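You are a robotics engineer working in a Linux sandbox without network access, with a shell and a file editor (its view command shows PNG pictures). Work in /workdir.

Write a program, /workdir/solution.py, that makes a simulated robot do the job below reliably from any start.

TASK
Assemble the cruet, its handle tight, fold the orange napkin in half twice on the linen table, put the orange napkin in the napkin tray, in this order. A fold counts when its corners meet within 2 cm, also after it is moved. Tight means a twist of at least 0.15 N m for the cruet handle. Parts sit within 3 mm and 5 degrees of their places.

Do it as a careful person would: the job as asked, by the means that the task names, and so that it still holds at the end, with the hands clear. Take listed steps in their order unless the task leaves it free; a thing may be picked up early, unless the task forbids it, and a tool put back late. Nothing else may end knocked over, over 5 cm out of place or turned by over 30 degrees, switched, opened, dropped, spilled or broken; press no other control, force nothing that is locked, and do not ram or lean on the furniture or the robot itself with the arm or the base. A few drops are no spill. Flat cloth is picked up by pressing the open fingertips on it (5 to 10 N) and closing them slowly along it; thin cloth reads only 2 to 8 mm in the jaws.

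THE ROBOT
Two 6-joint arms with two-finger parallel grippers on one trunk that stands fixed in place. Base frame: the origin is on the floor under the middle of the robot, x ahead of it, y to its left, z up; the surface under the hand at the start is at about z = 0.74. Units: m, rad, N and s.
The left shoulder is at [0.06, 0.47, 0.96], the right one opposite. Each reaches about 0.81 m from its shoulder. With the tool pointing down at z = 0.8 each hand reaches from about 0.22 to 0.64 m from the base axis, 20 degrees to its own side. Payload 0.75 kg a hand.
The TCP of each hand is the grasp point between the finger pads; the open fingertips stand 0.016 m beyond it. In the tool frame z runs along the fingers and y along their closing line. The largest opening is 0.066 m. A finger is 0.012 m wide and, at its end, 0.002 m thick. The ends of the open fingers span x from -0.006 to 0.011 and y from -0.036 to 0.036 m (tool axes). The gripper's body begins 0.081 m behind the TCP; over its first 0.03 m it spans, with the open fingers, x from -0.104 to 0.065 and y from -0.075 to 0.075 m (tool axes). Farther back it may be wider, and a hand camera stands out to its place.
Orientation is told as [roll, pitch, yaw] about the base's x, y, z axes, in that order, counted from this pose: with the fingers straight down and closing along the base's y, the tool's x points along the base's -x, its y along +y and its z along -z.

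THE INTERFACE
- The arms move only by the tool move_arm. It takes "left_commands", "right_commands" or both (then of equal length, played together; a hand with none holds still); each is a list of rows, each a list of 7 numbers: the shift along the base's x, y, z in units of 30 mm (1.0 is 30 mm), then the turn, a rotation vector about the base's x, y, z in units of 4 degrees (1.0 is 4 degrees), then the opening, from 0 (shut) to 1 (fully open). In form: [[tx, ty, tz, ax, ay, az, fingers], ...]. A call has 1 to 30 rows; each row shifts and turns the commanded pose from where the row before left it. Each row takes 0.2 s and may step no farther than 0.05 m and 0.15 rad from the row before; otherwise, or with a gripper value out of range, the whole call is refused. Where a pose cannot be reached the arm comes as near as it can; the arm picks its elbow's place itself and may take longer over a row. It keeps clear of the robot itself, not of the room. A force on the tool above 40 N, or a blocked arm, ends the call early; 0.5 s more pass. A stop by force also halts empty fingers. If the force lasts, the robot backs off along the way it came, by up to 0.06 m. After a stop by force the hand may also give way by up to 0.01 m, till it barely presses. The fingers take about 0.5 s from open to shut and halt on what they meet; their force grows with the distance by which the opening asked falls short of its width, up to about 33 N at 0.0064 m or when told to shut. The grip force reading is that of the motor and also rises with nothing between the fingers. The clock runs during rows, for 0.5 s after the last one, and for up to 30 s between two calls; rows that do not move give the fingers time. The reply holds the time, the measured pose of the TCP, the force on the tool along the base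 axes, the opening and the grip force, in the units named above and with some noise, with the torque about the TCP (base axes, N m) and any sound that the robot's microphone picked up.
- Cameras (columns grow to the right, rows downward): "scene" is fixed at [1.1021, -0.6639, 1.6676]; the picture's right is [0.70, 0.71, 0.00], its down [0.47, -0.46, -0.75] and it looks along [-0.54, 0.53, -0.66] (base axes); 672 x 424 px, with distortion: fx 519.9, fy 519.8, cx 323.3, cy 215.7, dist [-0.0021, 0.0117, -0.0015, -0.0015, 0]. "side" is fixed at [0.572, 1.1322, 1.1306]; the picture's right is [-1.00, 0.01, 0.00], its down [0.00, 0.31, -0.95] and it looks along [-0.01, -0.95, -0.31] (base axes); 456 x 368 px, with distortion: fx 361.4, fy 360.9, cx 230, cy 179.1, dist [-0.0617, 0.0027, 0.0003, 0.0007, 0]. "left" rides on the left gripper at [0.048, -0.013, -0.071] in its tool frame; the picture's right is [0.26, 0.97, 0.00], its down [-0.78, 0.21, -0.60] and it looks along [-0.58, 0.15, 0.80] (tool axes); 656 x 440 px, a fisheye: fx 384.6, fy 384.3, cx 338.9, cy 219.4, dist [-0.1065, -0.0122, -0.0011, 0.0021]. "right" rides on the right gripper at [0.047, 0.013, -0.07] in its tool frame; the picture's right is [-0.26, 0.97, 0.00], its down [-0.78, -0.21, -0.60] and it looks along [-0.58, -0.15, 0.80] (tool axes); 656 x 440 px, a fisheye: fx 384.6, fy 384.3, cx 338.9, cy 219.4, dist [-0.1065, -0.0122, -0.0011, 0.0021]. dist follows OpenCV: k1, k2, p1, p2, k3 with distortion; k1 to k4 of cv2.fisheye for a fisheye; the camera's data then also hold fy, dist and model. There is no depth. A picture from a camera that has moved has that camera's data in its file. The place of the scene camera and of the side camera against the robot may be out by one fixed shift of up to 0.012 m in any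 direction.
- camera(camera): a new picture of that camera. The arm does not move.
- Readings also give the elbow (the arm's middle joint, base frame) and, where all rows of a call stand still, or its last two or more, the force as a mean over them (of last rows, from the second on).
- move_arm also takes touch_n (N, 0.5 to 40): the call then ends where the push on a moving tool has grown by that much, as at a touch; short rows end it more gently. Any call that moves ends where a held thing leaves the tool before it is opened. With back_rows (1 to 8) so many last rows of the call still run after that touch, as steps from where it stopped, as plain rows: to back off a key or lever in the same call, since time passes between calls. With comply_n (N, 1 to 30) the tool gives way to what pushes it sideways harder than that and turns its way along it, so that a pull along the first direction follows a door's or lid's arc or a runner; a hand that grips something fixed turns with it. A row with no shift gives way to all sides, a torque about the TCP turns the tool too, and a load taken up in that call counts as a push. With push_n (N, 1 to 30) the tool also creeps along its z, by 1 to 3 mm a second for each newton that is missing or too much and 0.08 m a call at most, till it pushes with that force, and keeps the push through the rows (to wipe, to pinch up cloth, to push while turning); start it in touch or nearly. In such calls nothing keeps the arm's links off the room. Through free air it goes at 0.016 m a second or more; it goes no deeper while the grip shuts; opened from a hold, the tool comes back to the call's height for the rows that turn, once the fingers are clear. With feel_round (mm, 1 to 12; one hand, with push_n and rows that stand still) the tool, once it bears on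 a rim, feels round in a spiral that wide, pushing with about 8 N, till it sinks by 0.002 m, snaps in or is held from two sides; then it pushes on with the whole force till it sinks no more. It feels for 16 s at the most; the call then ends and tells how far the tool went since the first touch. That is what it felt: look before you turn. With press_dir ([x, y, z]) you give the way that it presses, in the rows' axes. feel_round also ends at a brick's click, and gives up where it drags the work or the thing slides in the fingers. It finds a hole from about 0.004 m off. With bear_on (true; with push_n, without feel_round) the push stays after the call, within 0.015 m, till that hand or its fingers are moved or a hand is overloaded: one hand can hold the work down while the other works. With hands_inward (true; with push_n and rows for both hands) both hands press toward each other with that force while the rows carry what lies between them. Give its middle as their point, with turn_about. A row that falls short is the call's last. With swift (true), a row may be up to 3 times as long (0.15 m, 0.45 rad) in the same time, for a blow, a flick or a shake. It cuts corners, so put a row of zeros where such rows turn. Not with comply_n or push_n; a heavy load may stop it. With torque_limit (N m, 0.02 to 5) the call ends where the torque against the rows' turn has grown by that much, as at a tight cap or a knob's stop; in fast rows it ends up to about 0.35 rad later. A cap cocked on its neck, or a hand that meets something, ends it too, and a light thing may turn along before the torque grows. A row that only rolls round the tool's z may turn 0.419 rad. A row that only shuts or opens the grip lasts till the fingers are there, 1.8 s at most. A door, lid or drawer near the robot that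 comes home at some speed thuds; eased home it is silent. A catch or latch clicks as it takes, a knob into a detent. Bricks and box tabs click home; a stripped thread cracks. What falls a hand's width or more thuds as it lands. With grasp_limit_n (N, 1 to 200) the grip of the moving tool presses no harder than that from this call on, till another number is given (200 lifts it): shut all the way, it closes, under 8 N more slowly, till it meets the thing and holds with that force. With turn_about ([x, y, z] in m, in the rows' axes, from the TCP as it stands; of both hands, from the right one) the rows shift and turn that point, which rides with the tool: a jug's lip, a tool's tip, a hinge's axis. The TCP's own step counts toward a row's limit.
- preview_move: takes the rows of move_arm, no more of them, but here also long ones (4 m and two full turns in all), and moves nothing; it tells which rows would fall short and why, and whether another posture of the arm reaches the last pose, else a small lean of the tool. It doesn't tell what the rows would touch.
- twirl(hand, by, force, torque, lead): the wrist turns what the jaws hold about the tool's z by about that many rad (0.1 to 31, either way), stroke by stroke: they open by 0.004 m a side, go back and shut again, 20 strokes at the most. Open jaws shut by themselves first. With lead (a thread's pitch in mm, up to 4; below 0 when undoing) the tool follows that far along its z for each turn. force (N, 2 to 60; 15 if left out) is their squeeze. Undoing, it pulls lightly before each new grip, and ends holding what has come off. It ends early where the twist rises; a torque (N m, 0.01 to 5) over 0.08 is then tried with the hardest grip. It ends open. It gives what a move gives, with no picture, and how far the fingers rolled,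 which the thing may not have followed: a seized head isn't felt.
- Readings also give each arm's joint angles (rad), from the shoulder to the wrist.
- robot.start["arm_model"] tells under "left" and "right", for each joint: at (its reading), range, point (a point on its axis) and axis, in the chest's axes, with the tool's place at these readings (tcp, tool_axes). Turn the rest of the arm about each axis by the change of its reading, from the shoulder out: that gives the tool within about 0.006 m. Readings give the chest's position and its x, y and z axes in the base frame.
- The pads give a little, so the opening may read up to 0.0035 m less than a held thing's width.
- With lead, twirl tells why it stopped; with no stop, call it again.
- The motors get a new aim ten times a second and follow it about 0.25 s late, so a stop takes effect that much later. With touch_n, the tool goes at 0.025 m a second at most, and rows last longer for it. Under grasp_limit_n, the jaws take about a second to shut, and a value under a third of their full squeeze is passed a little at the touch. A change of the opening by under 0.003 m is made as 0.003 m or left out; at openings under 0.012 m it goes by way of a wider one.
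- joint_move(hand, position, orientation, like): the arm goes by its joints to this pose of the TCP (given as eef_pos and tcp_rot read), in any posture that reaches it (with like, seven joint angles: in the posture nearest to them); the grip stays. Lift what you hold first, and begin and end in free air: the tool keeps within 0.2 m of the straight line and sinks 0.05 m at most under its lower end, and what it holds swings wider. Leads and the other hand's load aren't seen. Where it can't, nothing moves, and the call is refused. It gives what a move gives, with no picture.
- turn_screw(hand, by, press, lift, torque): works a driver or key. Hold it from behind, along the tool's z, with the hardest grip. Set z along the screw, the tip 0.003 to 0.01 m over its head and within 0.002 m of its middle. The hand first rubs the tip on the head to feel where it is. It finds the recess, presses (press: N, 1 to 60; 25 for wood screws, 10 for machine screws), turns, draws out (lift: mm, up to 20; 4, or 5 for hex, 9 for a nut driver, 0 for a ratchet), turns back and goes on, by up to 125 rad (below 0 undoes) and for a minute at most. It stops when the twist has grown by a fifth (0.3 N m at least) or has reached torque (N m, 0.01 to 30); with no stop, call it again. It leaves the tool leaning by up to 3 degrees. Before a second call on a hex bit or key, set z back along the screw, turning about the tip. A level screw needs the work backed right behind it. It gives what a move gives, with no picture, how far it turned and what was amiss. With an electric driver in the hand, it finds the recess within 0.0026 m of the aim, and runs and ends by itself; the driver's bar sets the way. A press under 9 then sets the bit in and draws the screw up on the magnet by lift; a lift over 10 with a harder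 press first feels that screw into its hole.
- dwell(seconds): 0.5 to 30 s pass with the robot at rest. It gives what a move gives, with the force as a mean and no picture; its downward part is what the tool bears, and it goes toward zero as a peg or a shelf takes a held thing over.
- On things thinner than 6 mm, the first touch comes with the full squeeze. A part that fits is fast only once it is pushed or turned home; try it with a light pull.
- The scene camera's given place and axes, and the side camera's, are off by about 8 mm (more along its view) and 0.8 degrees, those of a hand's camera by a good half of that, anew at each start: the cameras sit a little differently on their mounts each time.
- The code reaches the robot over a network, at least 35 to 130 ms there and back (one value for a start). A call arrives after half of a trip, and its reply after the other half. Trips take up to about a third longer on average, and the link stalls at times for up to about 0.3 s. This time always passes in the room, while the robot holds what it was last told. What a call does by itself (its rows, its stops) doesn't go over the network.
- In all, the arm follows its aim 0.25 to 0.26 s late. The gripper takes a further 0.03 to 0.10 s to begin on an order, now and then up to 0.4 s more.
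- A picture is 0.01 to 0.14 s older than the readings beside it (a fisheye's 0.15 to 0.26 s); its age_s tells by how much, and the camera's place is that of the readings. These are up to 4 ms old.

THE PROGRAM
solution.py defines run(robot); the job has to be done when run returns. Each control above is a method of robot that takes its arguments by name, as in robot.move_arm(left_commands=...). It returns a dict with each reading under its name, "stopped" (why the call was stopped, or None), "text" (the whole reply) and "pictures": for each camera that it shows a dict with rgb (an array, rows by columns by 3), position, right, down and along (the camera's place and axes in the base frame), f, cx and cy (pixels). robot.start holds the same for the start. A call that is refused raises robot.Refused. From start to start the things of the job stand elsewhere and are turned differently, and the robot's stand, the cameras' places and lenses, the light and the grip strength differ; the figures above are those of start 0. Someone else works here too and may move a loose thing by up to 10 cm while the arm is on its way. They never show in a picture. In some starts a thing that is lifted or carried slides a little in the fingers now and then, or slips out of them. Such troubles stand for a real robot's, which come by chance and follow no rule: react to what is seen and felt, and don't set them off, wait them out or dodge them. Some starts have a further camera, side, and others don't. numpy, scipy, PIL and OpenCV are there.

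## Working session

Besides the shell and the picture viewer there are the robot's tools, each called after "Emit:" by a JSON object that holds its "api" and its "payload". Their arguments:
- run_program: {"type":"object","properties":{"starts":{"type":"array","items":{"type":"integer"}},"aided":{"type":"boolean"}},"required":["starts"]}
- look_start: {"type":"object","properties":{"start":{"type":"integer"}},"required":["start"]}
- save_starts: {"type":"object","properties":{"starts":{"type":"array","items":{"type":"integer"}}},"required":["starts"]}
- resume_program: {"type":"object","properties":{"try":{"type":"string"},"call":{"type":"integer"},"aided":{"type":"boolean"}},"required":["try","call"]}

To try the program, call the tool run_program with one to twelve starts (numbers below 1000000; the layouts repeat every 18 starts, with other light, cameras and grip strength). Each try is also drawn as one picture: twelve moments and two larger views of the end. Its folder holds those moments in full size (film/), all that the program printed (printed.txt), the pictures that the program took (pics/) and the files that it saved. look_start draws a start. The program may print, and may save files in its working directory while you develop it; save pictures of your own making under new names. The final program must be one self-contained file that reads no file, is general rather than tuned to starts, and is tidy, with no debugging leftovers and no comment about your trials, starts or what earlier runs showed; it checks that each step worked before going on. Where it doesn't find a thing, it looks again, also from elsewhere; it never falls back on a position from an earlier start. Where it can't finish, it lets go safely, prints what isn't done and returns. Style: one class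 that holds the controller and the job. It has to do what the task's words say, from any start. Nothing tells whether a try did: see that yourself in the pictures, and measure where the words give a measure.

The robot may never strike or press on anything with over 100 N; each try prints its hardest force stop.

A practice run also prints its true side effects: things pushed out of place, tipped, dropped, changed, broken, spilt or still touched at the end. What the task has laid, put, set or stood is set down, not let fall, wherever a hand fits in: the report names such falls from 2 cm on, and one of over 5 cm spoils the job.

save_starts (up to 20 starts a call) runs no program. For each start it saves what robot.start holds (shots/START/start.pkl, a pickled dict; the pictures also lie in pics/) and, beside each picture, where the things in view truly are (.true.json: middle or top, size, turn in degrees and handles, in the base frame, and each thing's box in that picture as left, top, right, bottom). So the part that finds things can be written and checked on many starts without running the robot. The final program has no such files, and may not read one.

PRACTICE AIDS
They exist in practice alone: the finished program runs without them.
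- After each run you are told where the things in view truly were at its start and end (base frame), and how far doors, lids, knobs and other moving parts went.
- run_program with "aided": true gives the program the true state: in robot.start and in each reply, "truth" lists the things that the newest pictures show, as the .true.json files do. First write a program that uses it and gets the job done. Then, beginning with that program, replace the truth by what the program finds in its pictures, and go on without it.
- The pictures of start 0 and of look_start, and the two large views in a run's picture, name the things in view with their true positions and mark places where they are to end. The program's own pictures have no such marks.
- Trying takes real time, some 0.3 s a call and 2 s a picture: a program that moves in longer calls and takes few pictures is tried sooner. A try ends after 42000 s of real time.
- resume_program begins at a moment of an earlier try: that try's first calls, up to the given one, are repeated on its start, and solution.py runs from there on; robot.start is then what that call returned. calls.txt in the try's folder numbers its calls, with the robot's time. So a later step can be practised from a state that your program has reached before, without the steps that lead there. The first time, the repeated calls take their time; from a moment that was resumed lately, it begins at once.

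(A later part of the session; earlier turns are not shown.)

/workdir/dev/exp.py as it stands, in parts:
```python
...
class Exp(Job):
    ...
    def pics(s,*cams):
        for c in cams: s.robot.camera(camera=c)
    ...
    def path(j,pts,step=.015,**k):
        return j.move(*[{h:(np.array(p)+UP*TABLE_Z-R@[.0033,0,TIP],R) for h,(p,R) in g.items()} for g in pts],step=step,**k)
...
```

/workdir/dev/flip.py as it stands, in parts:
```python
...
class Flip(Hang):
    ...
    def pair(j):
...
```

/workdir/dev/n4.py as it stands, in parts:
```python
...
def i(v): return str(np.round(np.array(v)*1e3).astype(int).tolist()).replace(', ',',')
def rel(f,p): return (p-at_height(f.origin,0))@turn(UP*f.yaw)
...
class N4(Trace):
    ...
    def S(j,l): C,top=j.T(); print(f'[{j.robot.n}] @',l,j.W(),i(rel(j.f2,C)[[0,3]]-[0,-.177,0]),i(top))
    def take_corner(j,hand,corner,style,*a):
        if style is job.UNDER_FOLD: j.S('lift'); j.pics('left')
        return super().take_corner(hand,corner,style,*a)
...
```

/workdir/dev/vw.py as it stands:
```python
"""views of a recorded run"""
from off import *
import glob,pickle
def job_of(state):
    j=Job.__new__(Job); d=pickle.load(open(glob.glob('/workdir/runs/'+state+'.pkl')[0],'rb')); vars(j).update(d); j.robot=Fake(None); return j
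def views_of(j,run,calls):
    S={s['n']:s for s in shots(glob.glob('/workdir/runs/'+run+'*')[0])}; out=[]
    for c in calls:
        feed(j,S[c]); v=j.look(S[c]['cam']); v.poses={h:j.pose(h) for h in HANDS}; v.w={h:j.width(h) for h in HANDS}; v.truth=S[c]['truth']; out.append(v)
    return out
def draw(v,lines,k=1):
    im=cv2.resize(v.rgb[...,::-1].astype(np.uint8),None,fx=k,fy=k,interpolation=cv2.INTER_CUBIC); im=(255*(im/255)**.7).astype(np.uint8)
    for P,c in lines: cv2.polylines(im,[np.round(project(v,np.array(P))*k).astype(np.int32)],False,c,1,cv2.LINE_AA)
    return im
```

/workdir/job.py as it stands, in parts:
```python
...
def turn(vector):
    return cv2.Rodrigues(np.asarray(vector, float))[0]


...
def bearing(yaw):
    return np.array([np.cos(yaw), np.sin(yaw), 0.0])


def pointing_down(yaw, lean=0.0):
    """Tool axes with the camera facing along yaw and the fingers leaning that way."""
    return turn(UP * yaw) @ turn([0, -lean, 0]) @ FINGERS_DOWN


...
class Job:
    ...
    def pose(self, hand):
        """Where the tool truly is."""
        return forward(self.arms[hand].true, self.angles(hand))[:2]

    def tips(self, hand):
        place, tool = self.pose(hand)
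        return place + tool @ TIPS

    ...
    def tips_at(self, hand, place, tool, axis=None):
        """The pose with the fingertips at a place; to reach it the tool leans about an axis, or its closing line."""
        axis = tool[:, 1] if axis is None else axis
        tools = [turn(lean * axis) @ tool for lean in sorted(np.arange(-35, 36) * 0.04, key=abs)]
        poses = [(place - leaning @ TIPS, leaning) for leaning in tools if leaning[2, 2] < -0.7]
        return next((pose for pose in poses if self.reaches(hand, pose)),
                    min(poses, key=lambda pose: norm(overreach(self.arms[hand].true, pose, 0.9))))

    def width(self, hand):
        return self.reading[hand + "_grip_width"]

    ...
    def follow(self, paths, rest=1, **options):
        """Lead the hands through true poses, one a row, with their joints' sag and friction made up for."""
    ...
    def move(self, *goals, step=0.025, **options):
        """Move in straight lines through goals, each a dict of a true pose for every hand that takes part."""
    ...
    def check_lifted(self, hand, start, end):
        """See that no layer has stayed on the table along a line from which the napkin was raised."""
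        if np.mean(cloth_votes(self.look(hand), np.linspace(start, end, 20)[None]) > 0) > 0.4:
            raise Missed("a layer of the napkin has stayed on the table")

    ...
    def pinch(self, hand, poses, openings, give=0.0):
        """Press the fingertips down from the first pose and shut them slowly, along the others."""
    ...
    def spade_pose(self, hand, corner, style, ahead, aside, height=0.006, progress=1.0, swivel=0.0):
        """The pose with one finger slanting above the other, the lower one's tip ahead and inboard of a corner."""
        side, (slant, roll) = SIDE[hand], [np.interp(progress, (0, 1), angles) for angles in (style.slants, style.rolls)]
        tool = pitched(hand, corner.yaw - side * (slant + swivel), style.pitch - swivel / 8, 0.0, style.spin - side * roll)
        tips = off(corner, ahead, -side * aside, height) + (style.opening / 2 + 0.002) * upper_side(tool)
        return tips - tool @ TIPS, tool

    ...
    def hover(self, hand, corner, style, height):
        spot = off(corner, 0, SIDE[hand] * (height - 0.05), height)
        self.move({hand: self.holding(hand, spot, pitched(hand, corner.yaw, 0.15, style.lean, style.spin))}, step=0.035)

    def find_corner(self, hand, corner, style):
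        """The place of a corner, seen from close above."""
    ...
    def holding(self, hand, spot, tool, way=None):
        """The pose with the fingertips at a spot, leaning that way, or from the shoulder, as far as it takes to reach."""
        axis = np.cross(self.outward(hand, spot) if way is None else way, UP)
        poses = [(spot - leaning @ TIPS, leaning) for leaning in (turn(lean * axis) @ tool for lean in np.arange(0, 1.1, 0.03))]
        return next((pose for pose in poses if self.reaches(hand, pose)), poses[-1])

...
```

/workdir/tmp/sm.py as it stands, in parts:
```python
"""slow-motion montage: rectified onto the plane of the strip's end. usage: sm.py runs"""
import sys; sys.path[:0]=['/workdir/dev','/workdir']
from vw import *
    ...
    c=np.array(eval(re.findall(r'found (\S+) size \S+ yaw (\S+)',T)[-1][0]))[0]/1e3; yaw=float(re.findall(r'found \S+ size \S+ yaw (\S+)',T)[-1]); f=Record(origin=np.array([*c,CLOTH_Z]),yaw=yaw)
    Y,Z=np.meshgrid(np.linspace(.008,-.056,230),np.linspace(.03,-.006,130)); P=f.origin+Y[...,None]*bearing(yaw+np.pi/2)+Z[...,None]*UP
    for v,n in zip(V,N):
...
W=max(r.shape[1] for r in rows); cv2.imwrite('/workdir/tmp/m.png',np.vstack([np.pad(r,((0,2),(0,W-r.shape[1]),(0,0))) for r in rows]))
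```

```bash
cd /workdir && cat dev/n4.py; cat src/60_napkin_see.py
```

```text
"""tracing on top of the napkin pipeline"""
from tr import *
import os,job
del Exp.tips
def variant():
    n=int(open('/workdir/tmp/variant').read()); open('/workdir/tmp/variant','w').write(str(n+1)); return n
def i(v): return str(np.round(np.array(v)*1e3).astype(int).tolist()).replace(', ',',')
def rel(f,p): return (p-at_height(f.origin,0))@turn(UP*f.yaw)
_fit=job.fit_edges
class N4(Trace):
    grips={}; stage=0; limit=.035; busy=('orange napkin',)
    def __init__(j,robot,state=None):
        super().__init__(robot,state); j.bites=cycle(BITES)
        for h in HANDS: j.arms[h].ranges=np.array([[-3.054,3.054],[-1.815,1.2217],[.035,3.107],[-3.054,3.054],[-1.83,2.199],[-3.054,3.054]])
        def fit(views,frame,path,*a):
            r=_fit(views,frame,path,*a); C=j.T(False)[0]
            if not r: print(f'[{j.robot.n}] NO FIT',i(rel(frame,C))); return r
            K=np.array(path)[1:-1]; Q=rel(r,C)
            print(f'[{j.robot.n}] fit {r.merit:.2f} moved',i(rel(frame,r.origin)[:2]),i(r.yaw-frame.yaw),'true',*[f'{k}'+i(Q[k,:2]-p) for p in K for k in range(4) if norm(Q[k]-[*p,0])<.03]); j.frame=r
            return r
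        job.fit_edges=fit
    def watch(j):
        j.busy=tuple(set(j.busy)|{'orange napkin'}); super().watch()
    def T(j,new=True):
        if new: j.robot.camera(camera='scene')
        t=j.robot.true('orange napkin')
        return (np.array(t['own_corners'])-UP*.74,t['top_z']-.74) if t else (np.zeros((4,3)),0)
    def W(j): return 'w'+i([j.width(h)*10 for h in HANDS])
    def state(j,l,yaw=None,new=True):
        C,top=j.T(new); M=turn(UP*(j.frame.yaw if yaw is None else yaw))[:,:2]
        pairs=((0,3),(1,2)) if j.stage<2 else ((3,2),(0,2),(1,2),(0,3),(0,1),(3,1)); g=max(norm(C[a]-C[b]) for a,b in pairs)
        print(f'[{j.robot.n}] ##',l,*[f'{a}-{b}'+i((C[a]-C[b])@M) for a,b in pairs[:3]],'z',i(C[:,2]),'gap',i(g),'top',i(top))
        return g
    def C(j,l,*cams):
        j.pics(*cams); C,top=j.T(); print(f'[{j.robot.n}]',l,i(C),j.W(),*[h[0]+i(j.tips(h)-UP*.74) for h in HANDS]); return C+UP*.74
    def held_at(j,hand,new=False):
        C=j.T(new)[0]+UP*.74; return hand[0]+' '+' '.join(f'{k}'+i((C[k]-j.tips(hand))@j.pose(hand)[1]) for k in range(4) if norm(C[k]-j.tips(hand))<.07 and C[k,2]>.746)
    def find_napkin(j,*a,**k):
        n=super().find_napkin(*a,**k); C=j.T(False)[0]
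        print(f'[{j.robot.n}] found',i(n.corners[:,:2]),'size',i(n.size),'yaw',round(n.yaw,2),'fill',round(n.area/n.size.prod(),2),'err',i([e for e in (norm((C-c)[:,:2]).min() for c in n.corners) if e<.06])); return n
    def find_tray(j):
        t=super().find_tray(); T=j.robot.true('napkin tray'); print(f'[{j.robot.n}] tray',round(t.merit,2),i(t.origin),round(np.degrees(t.yaw)),T and (i(T['centre']),T['yaw'])); return t
    def shut_on_lower_finger(j,h,corner,style):
        C=j.T(False)[0]; Q=rel(corner,C)
        print(f'[{j.robot.n}] margin',i(j.grips[h].margin),'moved',i(rel(corner,j.frame.origin)[1]),'tip',i(rel(corner,j.tips(h)-UP*.74-(j.width(h)/2+.002)*upper_side(j.pose(h)[1]))),*[f'{k}'+i(Q[k]) for k in range(4) if norm(Q[k])<.07]); return super().shut_on_lower_finger(h,corner,style)
    def shut(j,h,*a):
        super().shut(h,*a); print(f'[{j.robot.n}] shut',j.W(),j.held_at(h,True))
    def set_down(j):
        print(f'[{j.robot.n}] FAIL set_down',sys.exc_info()[1]); super().set_down()
    def check_unmoved(j,hands):
        P=j.napkin.points[None,::5]; V=[]; look=j.look; j.look=lambda c:V.append(look(c)) or V[-1]
        try: super().check_unmoved(hands)
        finally: del j.look; v=sum(cloth_votes(x,P)/norm(P-x.place) for x in V); print(f'[{j.robot.n}] unmoved {np.mean(v<0):.3f} {np.mean(v>0):.2f}')
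    def first_fold(j): j.save('cruet'); super().first_fold()
    def take_fold(j,*a):
        j.args=a; j.save('pair'); j.S('pair'); super().take_fold(*a); j.S('both')
    def take_pair(j,fold,pair): j.f2=fold; super().take_pair(fold,pair)
    def S(j,l): C,top=j.T(); print(f'[{j.robot.n}] @',l,j.W(),i(rel(j.f2,C)[[0,3]]-[0,-.177,0]),i(top))
    def take_corner(j,hand,corner,style,*a):
        if style is job.UNDER_FOLD: j.S('lift'); j.pics('left')
        return super().take_corner(hand,corner,style,*a)
    def take_hem(j,hem):
        j.hem=hem; j.save('take'); return super().take_hem(hem)
    def hang(j):
        j.save('two'); super().hang(); print('span',i(j.span),j.W(),j.held_at('left',True),j.held_at('right')); j.save('hang')
    def drop_flaps(j,poses,*a):
        j.T(); print(f'[{j.robot.n}] drop',j.W(),*[j.held_at(h)+' at'+i(rel(j.frame,j.tips(h))-UP*.74) for h in poses],i(rel(j.frame,j.T(False)[0])[1:3]) if j.stage==1 else ''); super().drop_flaps(poses,*a)
    def lay_folded(j,*a):
        r=super().lay_folded(*a); j.stage=1; j.state('fold1'); j.save('fold1'); return r
    def lay_leg(j,hem,leg):
        j.leg=leg
        if leg is job.LAYING_ANEW: print(f'[{j.robot.n}] FAIL anew',i(rel(j.frame,j.T(False)[0])))
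        return super().lay_leg(hem,leg)
    def lower_hem(j,*a,**k):
        V=[]; look=j.look; j.look=lambda c:V.append(look(c)) or V[-1]
        try: h=super().lower_hem(*a,**k)
        finally: del j.look
        A=np.arange(.13,.23,.001)
        if j.leg is job.LAYING_DOWN: print('   ## creep',i(rel(a[0],np.array([off(h,0,y) for y in (HALF,-HALF)]))[:,0]-.014),'fold at',i([A[cloth_votes(v,np.array([[off(h,x,y,.004) for x in A]]))[0]>0].max(initial=0) for v,y in zip(V[1:],(.15,-.15))]),'tips',*[i(rel(h,j.tips(x))[:2]) for x in HANDS])
        return h
    def flip_end(j,*a):
        j.args=a; j.save('held2'); r=super().flip_end(*a); j.stage=2; j.state(f'fold2 span {j.span:.3f}'); j.save('fold2'); return r
    def top_view(j):
        c=j.robot.true('orange napkin')['centre']; j.set_opening(HANDS,.066,1)
        j.move({'left':j.holding('left',np.array([c[0]-.06,c[1]+.07,.92]),pointing_down(-.9)),'right':j.holding('right',np.array([.3,-.24,.97]),pointing_down(.9))},step=.04); j.pics('left'); print('TOP',j.robot.n)
    def scoop(j,*a):
        super().scoop(*a)
        if j.stage==2: j.state('held3',new=False)
        else: j.S('shut')
    def lay_in_tray(j,*a):
        j.state('held4'); j.args=a; j.save('held4')
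        super().lay_in_tray(*a); j.move({'left':viewpoint(at_height(a[1].origin,TABLE_Z),.2,0,.06)}); j.pics('left'); j.state('tray',0); print(j.robot.true('napkin tray')['centre'],i(np.array(j.robot.true('orange napkin')['corners'])-a[1].origin))
    def fresh(j,n):
        j.robot.n=n; j.reading=j.robot.start
        for h in HANDS: j.arms[h].opening=j.width(h); j.reset_aim(h)
        return j
    # ---- Seeing the napkin and its tray ----

    def stand_back(self, ahead=0.3, aside=0.24):
        self.move({hand: self.tips_at(hand, np.array([ahead, aside * SIDE[hand], TABLE_Z + 0.23]),
                                      pointing_down(-0.9 * SIDE[hand])) for hand in HANDS}, step=0.04)
        for hand in HANDS:
            self.reset_aim(hand)

    def overviews(self):
        """Pictures of the table from all cameras, with the hands somewhere else each time."""
        for spot in ((0.3, 0.24), (0.26, 0.4), (0.4, 0.45)):
            self.stand_back(*spot)
            yield [self.look(camera) for camera in ("scene", *HANDS)]

    def find_napkin(self, shape):
        """The outline of the napkin, which has to lie flat in that shape."""
        for views in self.overviews():
            for self.napkin in (cloth_outline(views, shape.yaw), cloth_outline(views[:1], shape.yaw)):
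                if self.napkin and np.abs(self.napkin.size - shape.size - 0.008).max() < 0.036:
                    return self.napkin
        raise Unfinished(f"the napkin is not seen to lie {shape.name}")

    def check_unmoved(self, hands):
        """Before the fingers come down on the napkin, see that it still lies where it was found."""
        points = self.napkin.points[None, ::5]
        votes = sum(cloth_votes(view, points) / norm(points - view.place) for view in map(self.look, ("scene", *hands)))
        if np.mean(votes < 0) * self.napkin.size.min() > 0.035:
            raise Missed("the napkin has been moved")

    def check_lifted(self, hand, start, end):
        """See that no layer has stayed on the table along a line from which the napkin was raised."""
        if np.mean(cloth_votes(self.look(hand), np.linspace(start, end, 20)[None]) > 0) > 0.4:
            raise Missed("a layer of the napkin has stayed on the table")

    def find_tray(self):
        """The middle of the napkin tray's rim and the way across it that leads to the left."""
        for spot, yaw in (((0.45, 0.3), 0.0), ((0.45, 0.3), -1.57), ((0.45, 0.45), 0.0), ((0.6, 0.3), 0.0)):
            self.move({"left": viewpoint(at_height(spot, TABLE_Z), 0.25, yaw, 0.13)}, step=0.04)
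            tray = square_rim([self.look("scene"), self.look("left")], at_height(spot, RIM_Z))
            if tray:
                return tray
        raise Unfinished("the napkin tray is not to be seen")
```

```bash
cd /workdir
cat > tmp/x8.py <<'E'
import sys; sys.path[:0]=['/workdir/dev']
from n4 import *
class Stop(Exception): pass
class Y(N4):
    def assemble_cruet(j): pass
    def watcher(j):
        P=Record(origin=off(j.f2,0,-.177),yaw=j.f2.yaw); j.arms['right'].opening=.066
        j.hover('right',P,UNDER_FOLD,.06); j.move({'right':j.spade_pose('right',P,UNDER_FOLD,-.05,.1,.006,0,.1)})
    def shut(j,hand,poses,openings):
        if len(poses)<9: return super().shut(hand,poses,openings)
        j.watcher(); j.taken[hand]=poses[-1]; j.S('flat')
        for k in (0,1,2,3,5,6,8):
            o=openings[k]
            if k: j.follow({hand:[poses[k]]},rest=0 if o else 5,openings=[o])
            j.pics('right'); t=j.pose(hand)[1]; w=j.width(hand); print(j.robot.n,'%%',j.W(),'pin',i(10*rel(j.f2,j.tips(hand)-t[:,1]*w/2-UP*.74))[1:],'tilt',i(-t[2,1]))
    def take_pair(j, fold, pair):
        j.f2=fold; D,E=.047,.007
        fold.origin = j.find_corner("left", fold, UNDER_PAIR)
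        openings = np.linspace(D-E, 0, 9)
        poses = [j.tips_at('left', off(fold, .017, -D+o/2, 0.01), pointing_down(fold.yaw)) for o in openings]
        j.pinch('left', poses, openings, 0.003 * bearing(fold.yaw - np.pi / 2)); j.S('shut')
        top, tool = off(fold, 0.023, -0.062, 0.058), turn(-0.8 * bearing(fold.yaw)) @ pointing_down(fold.yaw)
        j.move({"left": j.holding("left", top, tool)}, step=0.015); j.pics('right')
        j.check_lifted("left", off(fold, 0.012, -0.05), off(fold, 0.012, -0.085))
        pair.origin = j.take_corner("right", pair, UNDER_FOLD, repeat(top - 0.02 * bearing(fold.yaw))).origin
    def take_fold(j,fold,pair):
        j.S('pair'); raise Stop
    def set_down(j):
        if j.stage: print('FAIL',sys.exc_info()[1]); raise Stop
        super().set_down()
def run(robot):
    try: Y(robot).run()
    except Stop: pass
E
cp tmp/x8.py solution.py; python3 -c "import ast;ast.parse(open('solution.py').read())"; sed -i 's/np.linspace(.008,-.056,230),np.linspace(.03,-.006,130)/np.linspace(.008,-.072,230),np.linspace(.038,-.007,130)/' tmp/sm.py
```

```text
(no output)
```

Emit:
{"api": "run_program", "payload": {"starts": [77,80,81,88,67,68], "aided": true}}

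```text
start 77: the program ran to its end; ended at 194 s after 162 calls; force stops 0; side effects: dinner napkin is still touched; picture: runs/214_start77/film.png
truly, at the start (base frame, m): salt pot middle [0.355, -0.272, 0.775], turned -90.0 degrees; pepper pot middle [0.355, -0.342, 0.775], turned -90.0 degrees; oregano pot middle [0.433, -0.45, 0.775], turned -90.0 degrees; mustard pot middle [0.352, -0.418, 0.775], turned -90.0 degrees; cruet column middle [0.5, -0.45, 0.771], turned -90.0 degrees; cruet handle middle [0.55, -0.42, 0.764], turned -90.0 degrees; orange napkin middle [0.481, -0.031, 0.741], its own corners [[0.296, 0.14, 0.741], [0.313, -0.215, 0.741], [0.664, -0.198, 0.741], [0.648, 0.149, 0.741]], 98% lying open; linen table top [0.545, -0.02, 0.74], turned -90.0 degrees; napkin tray top [0.445, 0.32, 0.745], turned -90.0 degrees; cruet tray middle [0.445, -0.36, 0.746], turned -90.0 degrees; cruet stand middle [0.489, -0.324, 0.783], turned -90.0 degrees; napkin tray middle [0.445, 0.32, 0.755], turned -90.0 degrees
truly, at the end (base frame, m): salt pot middle [0.355, -0.272, 0.775], turned -90.0 degrees; pepper pot middle [0.355, -0.342, 0.775], turned -90.0 degrees; oregano pot middle [0.433, -0.45, 0.775], turned -90.0 degrees; mustard pot middle [0.352, -0.418, 0.775], turned -90.0 degrees; cruet column middle [0.5, -0.45, 0.771], turned -90.0 degrees; cruet handle middle [0.55, -0.42, 0.764], turned -90.0 degrees; orange napkin middle [0.5, -0.051, 0.75], its own corners [[0.32, -0.006, 0.769], [0.595, -0.22, 0.742], [0.596, -0.221, 0.741], [0.322, -0.008, 0.768]], 46% lying open; linen table top [0.545, -0.02, 0.74], turned -90.0 degrees; napkin tray top [0.445, 0.32, 0.745], turned -90.0 degrees; napkin tray middle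 [0.445, 0.32, 0.755], turned -90.0 degrees; cruet stand middle [0.489, -0.324, 0.783], turned -90.0 degrees; cruet tray middle [0.445, -0.36, 0.746], turned -90.0 degrees

start 80: the program ran to its end; ended at 202 s after 159 calls; force stops 0; side effects: dinner napkin is still touched; picture: runs/214_start80/film.png
truly, at the start (base frame, m): salt pot middle [0.355, -0.272, 0.775], turned -90.0 degrees; pepper pot middle [0.355, -0.342, 0.775], turned -90.0 degrees; oregano pot middle [0.433, -0.45, 0.775], turned -90.0 degrees; mustard pot middle [0.352, -0.418, 0.775], turned -90.0 degrees; cruet column middle [0.5, -0.45, 0.771], turned -90.0 degrees; cruet handle middle [0.55, -0.42, 0.764], turned -90.0 degrees; orange napkin middle [0.472, -0.046, 0.741], its own corners [[0.296, 0.134, 0.741], [0.296, -0.222, 0.741], [0.647, -0.221, 0.741], [0.647, 0.125, 0.741]], 97% lying open; linen table top [0.545, -0.02, 0.74], turned -90.0 degrees; napkin tray top [0.445, 0.32, 0.745], turned -90.0 degrees; cruet tray middle [0.445, -0.36, 0.746], turned -90.0 degrees; cruet stand middle [0.489, -0.324, 0.783], turned -90.0 degrees; napkin tray middle [0.445, 0.32, 0.755], turned -90.0 degrees
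truly, at the end (base frame, m): salt pot middle [0.355, -0.272, 0.775], turned -90.0 degrees; pepper pot middle [0.355, -0.342, 0.775], turned -90.0 degrees; oregano pot middle [0.433, -0.45, 0.775], turned -90.0 degrees; mustard pot middle [0.352, -0.418, 0.775], turned -90.0 degrees; cruet column middle [0.5, -0.45, 0.771], turned -90.0 degrees; cruet handle middle [0.55, -0.42, 0.764], turned -90.0 degrees; orange napkin middle [0.501, -0.043, 0.75], its own corners [[0.322, 0.011, 0.77], [0.585, -0.216, 0.741], [0.59, -0.217, 0.741], [0.325, 0.006, 0.768]], 46% lying open; linen table top [0.545, -0.02, 0.74], turned -90.0 degrees; napkin tray top [0.445, 0.32, 0.745], turned -90.0 degrees; napkin tray middle [0.445, 0.32, 0.755], turned -90.0 degrees; cruet stand middle [0.489, -0.324, 0.783], turned -90.0 degrees; cruet tray middle [0.445, -0.36, 0.746], turned -90.0 degrees

start 81: the program ran to its end; ended at 195 s after 166 calls; force stops 0; side effects: dinner napkin is still touched; picture: runs/214_start81/film.png
truly, at the start (base frame, m): salt pot middle [0.355, -0.272, 0.775], turned -90.0 degrees; pepper pot middle [0.355, -0.342, 0.775], turned -90.0 degrees; oregano pot middle [0.433, -0.45, 0.775], turned -90.0 degrees; mustard pot middle [0.352, -0.418, 0.775], turned -90.0 degrees; cruet column middle [0.5, -0.45, 0.771], turned -90.0 degrees; cruet handle middle [0.55, -0.42, 0.764], turned -90.0 degrees; orange napkin middle [0.502, -0.036, 0.741], its own corners [[0.314, 0.132, 0.741], [0.338, -0.223, 0.741], [0.688, -0.2, 0.741], [0.666, 0.146, 0.741]], 97% lying open; linen table top [0.545, -0.02, 0.74], turned -90.0 degrees; napkin tray top [0.445, 0.32, 0.745], turned -90.0 degrees; cruet stand middle [0.489,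 -0.324, 0.783], turned -90.0 degrees; cruet tray middle [0.445, -0.36, 0.746], turned -90.0 degrees; napkin tray middle [0.445, 0.32, 0.755], turned -90.0 degrees
truly, at the end (base frame, m): salt pot middle [0.355, -0.272, 0.775], turned -90.0 degrees; pepper pot middle [0.355, -0.342, 0.775], turned -90.0 degrees; oregano pot middle [0.433, -0.45, 0.775], turned -90.0 degrees; mustard pot middle [0.352, -0.418, 0.775], turned -90.0 degrees; cruet column middle [0.5, -0.45, 0.771], turned -90.0 degrees; cruet handle middle [0.55, -0.42, 0.764], turned -90.0 degrees; orange napkin middle [0.501, -0.048, 0.747], its own corners [[0.313, 0.002, 0.755], [0.593, -0.215, 0.741], [0.6, -0.217, 0.741], [0.309, -0.025, 0.741]], 48% lying open; linen table top [0.545, -0.02, 0.74], turned -90.0 degrees; napkin tray top [0.445, 0.32, 0.745], turned -90.0 degrees; napkin tray middle [0.445, 0.32, 0.755], turned -90.0 degrees; cruet stand middle [0.489, -0.324, 0.783], turned -90.0 degrees; cruet tray middle [0.445, -0.36, 0.746], turned -90.0 degrees

start 88: the program ran to its end; ended at 213 s after 170 calls; force stops 0; side effects: dinner napkin is still touched; picture: runs/214_start88/film.png
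truly, at the start (base frame, m): salt pot middle [0.355, -0.272, 0.775], turned -90.0 degrees; pepper pot middle [0.355, -0.342, 0.775], turned -90.0 degrees; oregano pot middle [0.433, -0.45, 0.775], turned -90.0 degrees; mustard pot middle [0.352, -0.418, 0.775], turned -90.0 degrees; cruet column middle [0.5, -0.45, 0.771], turned -90.0 degrees; cruet handle middle [0.55, -0.42, 0.764], turned -90.0 degrees; orange napkin middle [0.471, -0.002, 0.741], its own corners [[0.286, 0.169, 0.741], [0.304, -0.187, 0.741], [0.654, -0.168, 0.741], [0.638, 0.178, 0.741]], 97% lying open; linen table top [0.545, -0.02, 0.74], turned -90.0 degrees; napkin tray top [0.445, 0.32, 0.745], turned -90.0 degrees; cruet tray middle [0.445, -0.36, 0.746], turned -90.0 degrees; cruet stand middle [0.489, -0.324, 0.783], turned -90.0 degrees
truly, at the end (base frame, m): salt pot middle [0.355, -0.272, 0.775], turned -90.0 degrees; pepper pot middle [0.355, -0.342, 0.775], turned -90.0 degrees; oregano pot middle [0.433, -0.45, 0.775], turned -90.0 degrees; mustard pot middle [0.352, -0.418, 0.775], turned -90.0 degrees; cruet column middle [0.5, -0.45, 0.771], turned -90.0 degrees; cruet handle middle [0.55, -0.42, 0.764], turned -90.0 degrees; orange napkin middle [0.492, -0.045, 0.748], its own corners [[0.304, -0.005, 0.751], [0.592, -0.206, 0.742], [0.598, -0.21, 0.741], [0.323, -0.041, 0.766]], 47% lying open; linen table top [0.545, -0.02, 0.74], turned -90.0 degrees; napkin tray top [0.445, 0.32, 0.745], turned -90.0 degrees; napkin tray middle [0.445, 0.32, 0.755], turned -90.0 degrees; cruet stand middle [0.489, -0.324, 0.783], turned -90.0 degrees; cruet tray middle [0.445, -0.36, 0.746], turned -90.0 degrees

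start 67: the program ran to its end; ended at 192 s after 158 calls; force stops 0; side effects: dinner napkin is still touched; picture: runs/214_start67/film.png
truly, at the start (base frame, m): salt pot middle [0.355, -0.272, 0.775], turned -90.0 degrees; pepper pot middle [0.355, -0.342, 0.775], turned -90.0 degrees; oregano pot middle [0.433, -0.45, 0.775], turned -90.0 degrees; mustard pot middle [0.352, -0.418, 0.775], turned -90.0 degrees; cruet column middle [0.5, -0.45, 0.771], turned -90.0 degrees; cruet handle middle [0.55, -0.42, 0.764], turned -90.0 degrees; orange napkin middle [0.399, -0.019, 0.741], its own corners [[0.197, 0.131, 0.741], [0.252, -0.22, 0.741], [0.599, -0.165, 0.741], [0.546, 0.177, 0.741]], 98% lying open; linen table top [0.545, -0.02, 0.74], turned -90.0 degrees; napkin tray top [0.445, 0.32, 0.745], turned -90.0 degrees; cruet tray middle [0.445, -0.36, 0.746], turned -90.0 degrees; cruet stand middle [0.489, -0.324, 0.783], turned -90.0 degrees
truly, at the end (base frame, m): salt pot middle [0.355, -0.272, 0.775], turned -90.0 degrees; pepper pot middle [0.355, -0.342, 0.775], turned -90.0 degrees; oregano pot middle [0.433, -0.45, 0.775], turned -90.0 degrees; mustard pot middle [0.352, -0.418, 0.775], turned -90.0 degrees; cruet column middle [0.5, -0.45, 0.771], turned -90.0 degrees; cruet handle middle [0.55, -0.42, 0.764], turned -90.0 degrees; orange napkin middle [0.502, -0.049, 0.746], its own corners [[0.316, 0.001, 0.758], [0.594, -0.217, 0.741], [0.6, -0.218, 0.741], [0.309, -0.026, 0.741]], 48% lying open; linen table top [0.545, -0.02, 0.74], turned -90.0 degrees; napkin tray top [0.445, 0.32, 0.745], turned -90.0 degrees; napkin tray middle [0.445, 0.32, 0.755], turned -90.0 degrees; cruet stand middle [0.489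, -0.324, 0.783], turned -90.0 degrees; cruet tray middle [0.445, -0.36, 0.746], turned -90.0 degrees

start 68: the program ran to its end; ended at 185 s after 153 calls; force stops 0; side effects: dinner napkin is still touched; picture: runs/214_start68/film.png
truly, at the start (base frame, m): salt pot middle [0.355, -0.272, 0.775], turned -90.0 degrees; pepper pot middle [0.355, -0.342, 0.775], turned -90.0 degrees; oregano pot middle [0.433, -0.45, 0.775], turned -90.0 degrees; mustard pot middle [0.352, -0.418, 0.775], turned -90.0 degrees; cruet column middle [0.5, -0.45, 0.771], turned -90.0 degrees; cruet handle middle [0.55, -0.42, 0.764], turned -90.0 degrees; orange napkin middle [0.408, -0.038, 0.741], its own corners [[0.241, 0.151, 0.741], [0.223, -0.205, 0.741], [0.574, -0.222, 0.741], [0.592, 0.124, 0.741]], 98% lying open; linen table top [0.545, -0.02, 0.74], turned -90.0 degrees; napkin tray top [0.445, 0.32, 0.745], turned -90.0 degrees; cruet tray middle [0.445, -0.36, 0.746], turned -90.0 degrees; cruet stand middle [0.489, -0.324, 0.783], turned -90.0 degrees; napkin tray middle [0.445, 0.32, 0.755], turned -90.0 degrees
truly, at the end (base frame, m): salt pot middle [0.355, -0.272, 0.775], turned -90.0 degrees; pepper pot middle [0.355, -0.342, 0.775], turned -90.0 degrees; oregano pot middle [0.433, -0.45, 0.775], turned -90.0 degrees; mustard pot middle [0.352, -0.418, 0.775], turned -90.0 degrees; cruet column middle [0.5, -0.45, 0.771], turned -90.0 degrees; cruet handle middle [0.55, -0.42, 0.764], turned -90.0 degrees; orange napkin middle [0.501, -0.049, 0.746], its own corners [[0.314, -0.008, 0.742], [0.599, -0.213, 0.741], [0.605, -0.215, 0.741], [0.308, -0.032, 0.741]], 48% lying open; linen table top [0.545, -0.02, 0.74],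 turned -90.0 degrees; napkin tray top [0.445, 0.32, 0.745], turned -90.0 degrees; napkin tray middle [0.445, 0.32, 0.755], turned -90.0 degrees; cruet stand middle [0.489, -0.324, 0.783], turned -90.0 degrees; cruet tray middle [0.445, -0.36, 0.746], turned -90.0 degrees
```

```bash
cd /workdir; grep -E "%%|@|FAIL" runs/214_*/out.txt | sed 's/runs.214_start//; s/.out.txt:/ /'; rm -f tmp/m.png; python3 tmp/sm.py 214
```

```text
67 [130] @ flat w[398,661] [[1,7,1],[3,6,1]] 8
67 131 %% w[398,661] pin 164,-457,10] tilt 1
67 133 %% w[353,661] pin 173,-448,8] tilt -4
67 135 %% w[299,661] pin 164,-445,9] tilt -4
67 137 %% w[250,661] pin 162,-458,10] tilt 2
67 139 %% w[133,661] pin 184,-475,10] tilt -2
67 141 %% w[97,661] pin 168,-477,9] tilt 0
67 143 %% w[22,661] pin 167,-476,11] tilt 0
67 [144] @ shut w[22,661] [[0,1,1],[5,-4,1]] 15
67 [148] @ lift w[22,661] [[-1,0,1],[12,-18,1]] 69
67 [158] @ pair w[22,14] [[0,5,18],[12,-20,1]] 69
68 [136] @ flat w[399,660] [[2,10,2],[2,3,1]] 10
68 137 %% w[399,660] pin 178,-479,29] tilt 2
68 139 %% w[342,660] pin 191,-467,28] tilt -1
68 141 %% w[294,660] pin 187,-456,27] tilt 1
68 143 %% w[252,660] pin 177,-455,29] tilt 4
68 145 %% w[138,660] pin 185,-457,31] tilt -1
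68 147 %% w[81,660] pin 187,-440,29] tilt -1
68 149 %% w[18,660] pin 189,-496,29] tilt 6
68 [150] @ shut w[18,660] [[1,1,2],[5,-6,1]] 16
68 FAIL a layer of the napkin has stayed on the table
77 [132] @ flat w[395,655] [[5,2,1],[2,7,1]] 5
77 133 %% w[395,655] pin 194,-460,32] tilt 0
77 135 %% w[328,655] pin 195,-455,31] tilt 2
77 137 %% w[291,655] pin 192,-443,30] tilt 2
77 139 %% w[241,655] pin 178,-470,32] tilt 0
77 141 %% w[132,655] pin 188,-447,31] tilt 2
77 143 %% w[87,655] pin 198,-459,29] tilt 2
77 145 %% w[28,655] pin 190,-454,32] tilt 1
77 [146] @ shut w[28,655] [[2,3,1],[1,6,1]] 17
77 [150] @ lift w[28,655] [[2,2,1],[0,4,1]] 67
77 [162] @ pair w[28,20] [[5,9,29],[8,9,28]] 67
80 [129] @ flat w[400,660] [[6,-1,2],[6,1,1]] 6
80 130 %% w[400,660] pin 189,-464,18] tilt -1
80 132 %% w[330,660] pin 196,-434,18] tilt 1
80 134 %% w[278,660] pin 193,-432,19] tilt 0
80 136 %% w[233,660] pin 194,-422,17] tilt -3
80 138 %% w[134,660] pin 181,-406,18] tilt -1
80 140 %% w[91,660] pin 177,-461,21] tilt -2
80 142 %% w[30,660] pin 178,-443,18] tilt 0
80 [143] @ shut w[30,660] [[2,2,1],[3,3,1]] 15
80 [147] @ lift w[27,660] [[1,-2,1],[3,-1,1]] 67
80 [159] @ pair w[27,22] [[5,6,30],[10,4,28]] 67
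81 [138] @ flat w[399,655] [[5,2,1],[6,-1,1]] 9
81 139 %% w[399,655] pin 188,-475,19] tilt 1
81 141 %% w[352,655] pin 207,-465,17] tilt 0
81 143 %% w[301,655] pin 191,-479,19] tilt 2
81 145 %% w[252,655] pin 181,-462,19] tilt -3
81 147 %% w[139,655] pin 187,-459,19] tilt 1
81 149 %% w[105,655] pin 186,-475,22] tilt 3
81 151 %% w[24,655] pin 189,-469,19] tilt -5
81 [152] @ shut w[24,655] [[1,-2,1],[7,-7,1]] 15
81 [156] @ lift w[24,655] [[1,-3,1],[14,-21,1]] 68
81 [166] @ pair w[24,15] [[-1,1,15],[13,-23,1]] 68
88 [136] @ flat w[400,658] [[1,10,2],[0,5,1]] 10
88 137 %% w[400,658] pin 171,-472,16] tilt 0
88 139 %% w[348,658] pin 184,-443,16] tilt 2
88 141 %% w[296,658] pin 185,-408,18] tilt -1
88 143 %% w[252,658] pin 188,-377,18] tilt -3
88 145 %% w[138,658] pin 193,-306,17] tilt -2
88 147 %% w[83,658] pin 195,-275,17] tilt -1
88 149 %% w[21,658] pin 197,-241,18] tilt -1
88 [150] @ shut w[21,658] [[-13,30,1],[-4,4,1]] 22
88 [154] @ lift w[21,658] [[-13,20,1],[-3,-4,1]] 69
88 [170] @ pair w[21,18] [[-9,4,11],[28,-14,26]] 69
```

View /workdir/tmp/m.png

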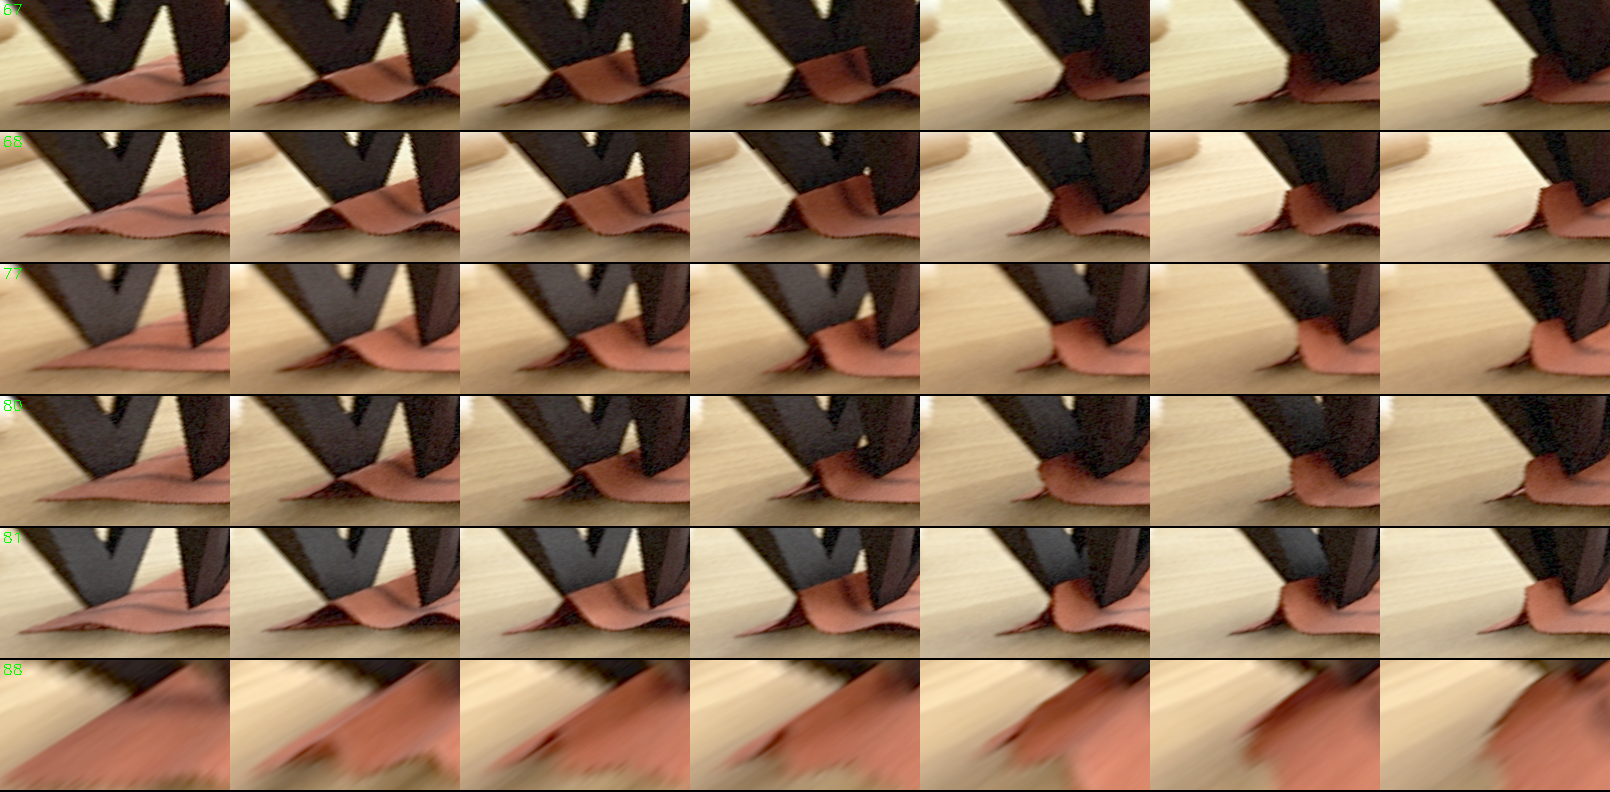

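```bash
cd /workdir && cat tmp/lg.py; python3 tmp/lg.py 214_start67 120 144 l; python3 tmp/lg.py 214_start88 126 150 l
```

```text
import sys,re; sys.path[:0]=['/workdir/dev','/workdir']
from vw import *
def i(v): return str(np.round(np.array(v)*1e3).astype(int).tolist()).replace(', ',',')
# usage: lg.py run lo hi hands
r,lo,hi,H=sys.argv[1],int(sys.argv[2]),int(sys.argv[3]),sys.argv[4]; d=glob.glob('runs/'+r+'*')[0]; j=job_of([f for f in glob.glob(d+'/*.pkl') if 'log' not in f][0][5:-4])
for name,kw,q in load(d):
    if name=='move_arm' and lo<=q['n']<=hi:
        j.reading=q; print(q['n'],*[f"{h[0]}{len(kw[h+'_commands'])} {i(j.tips(h)-UP*.74)} F{i(np.array(q[h+'_wrist_force'])/1e3)} w{q[h+'_grip_width']*1e3:.1f}"+(f" T{q[h+'_wrist_torque'][2]} q6 {j.angles(h)[5]:.2f}" if 'T' in H else '') for h in HANDS if h[0] in H and h+'_commands' in kw],(q['stopped'] or '')[11:50])
120 l18 [430,138,61] F[-10,5,3] w65.9 
122 l16 [422,102,71] F[-9,9,3] w39.8 
125 l4 [421,102,13] F[2,0,2] w39.8 
126 l6 [421,102,9] F[2,0,3] w39.8 
127 l5 [421,101,1] F[1,0,8] w39.8 
128 
129 
132 l1 [421,101,1] F[8,-5,10] w35.3 
134 l1 [419,100,1] F[1,0,8] w29.9 
136 l1 [417,97,1] F[-7,11,7] w25.0 
138 l1 [414,90,1] F[-2,4,6] w13.3 
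140 l1 [411,89,1] F[7,-6,7] w9.7 
142 l6 [409,87,1] F[-7,10,6] w2.2 
126 l16 [412,97,70] F[-3,3,1] w40.0 
129 l4 [409,99,16] F[2,-2,2] w40.0 
130 l6 [411,98,9] F[1,-1,3] w40.0 
131 l6 [412,97,11] F[1,-1,3] w40.0 
132 l5 [411,97,2] F[-4,3,8] w40.0 
133 l2 [412,96,2] F[-6,6,10] w40.0 
134 
135 
138 l1 [413,96,2] F[-6,7,10] w34.8 
140 l1 [414,97,2] F[-7,7,10] w29.6 
142 l1 [415,97,2] F[0,0,10] w25.2 
144 l1 [416,98,2] F[-4,4,9] w13.8 
146 l1 [416,98,2] F[-1,1,10] w8.3 
148 l6 [417,98,2] F[-5,4,8] w2.1 
```

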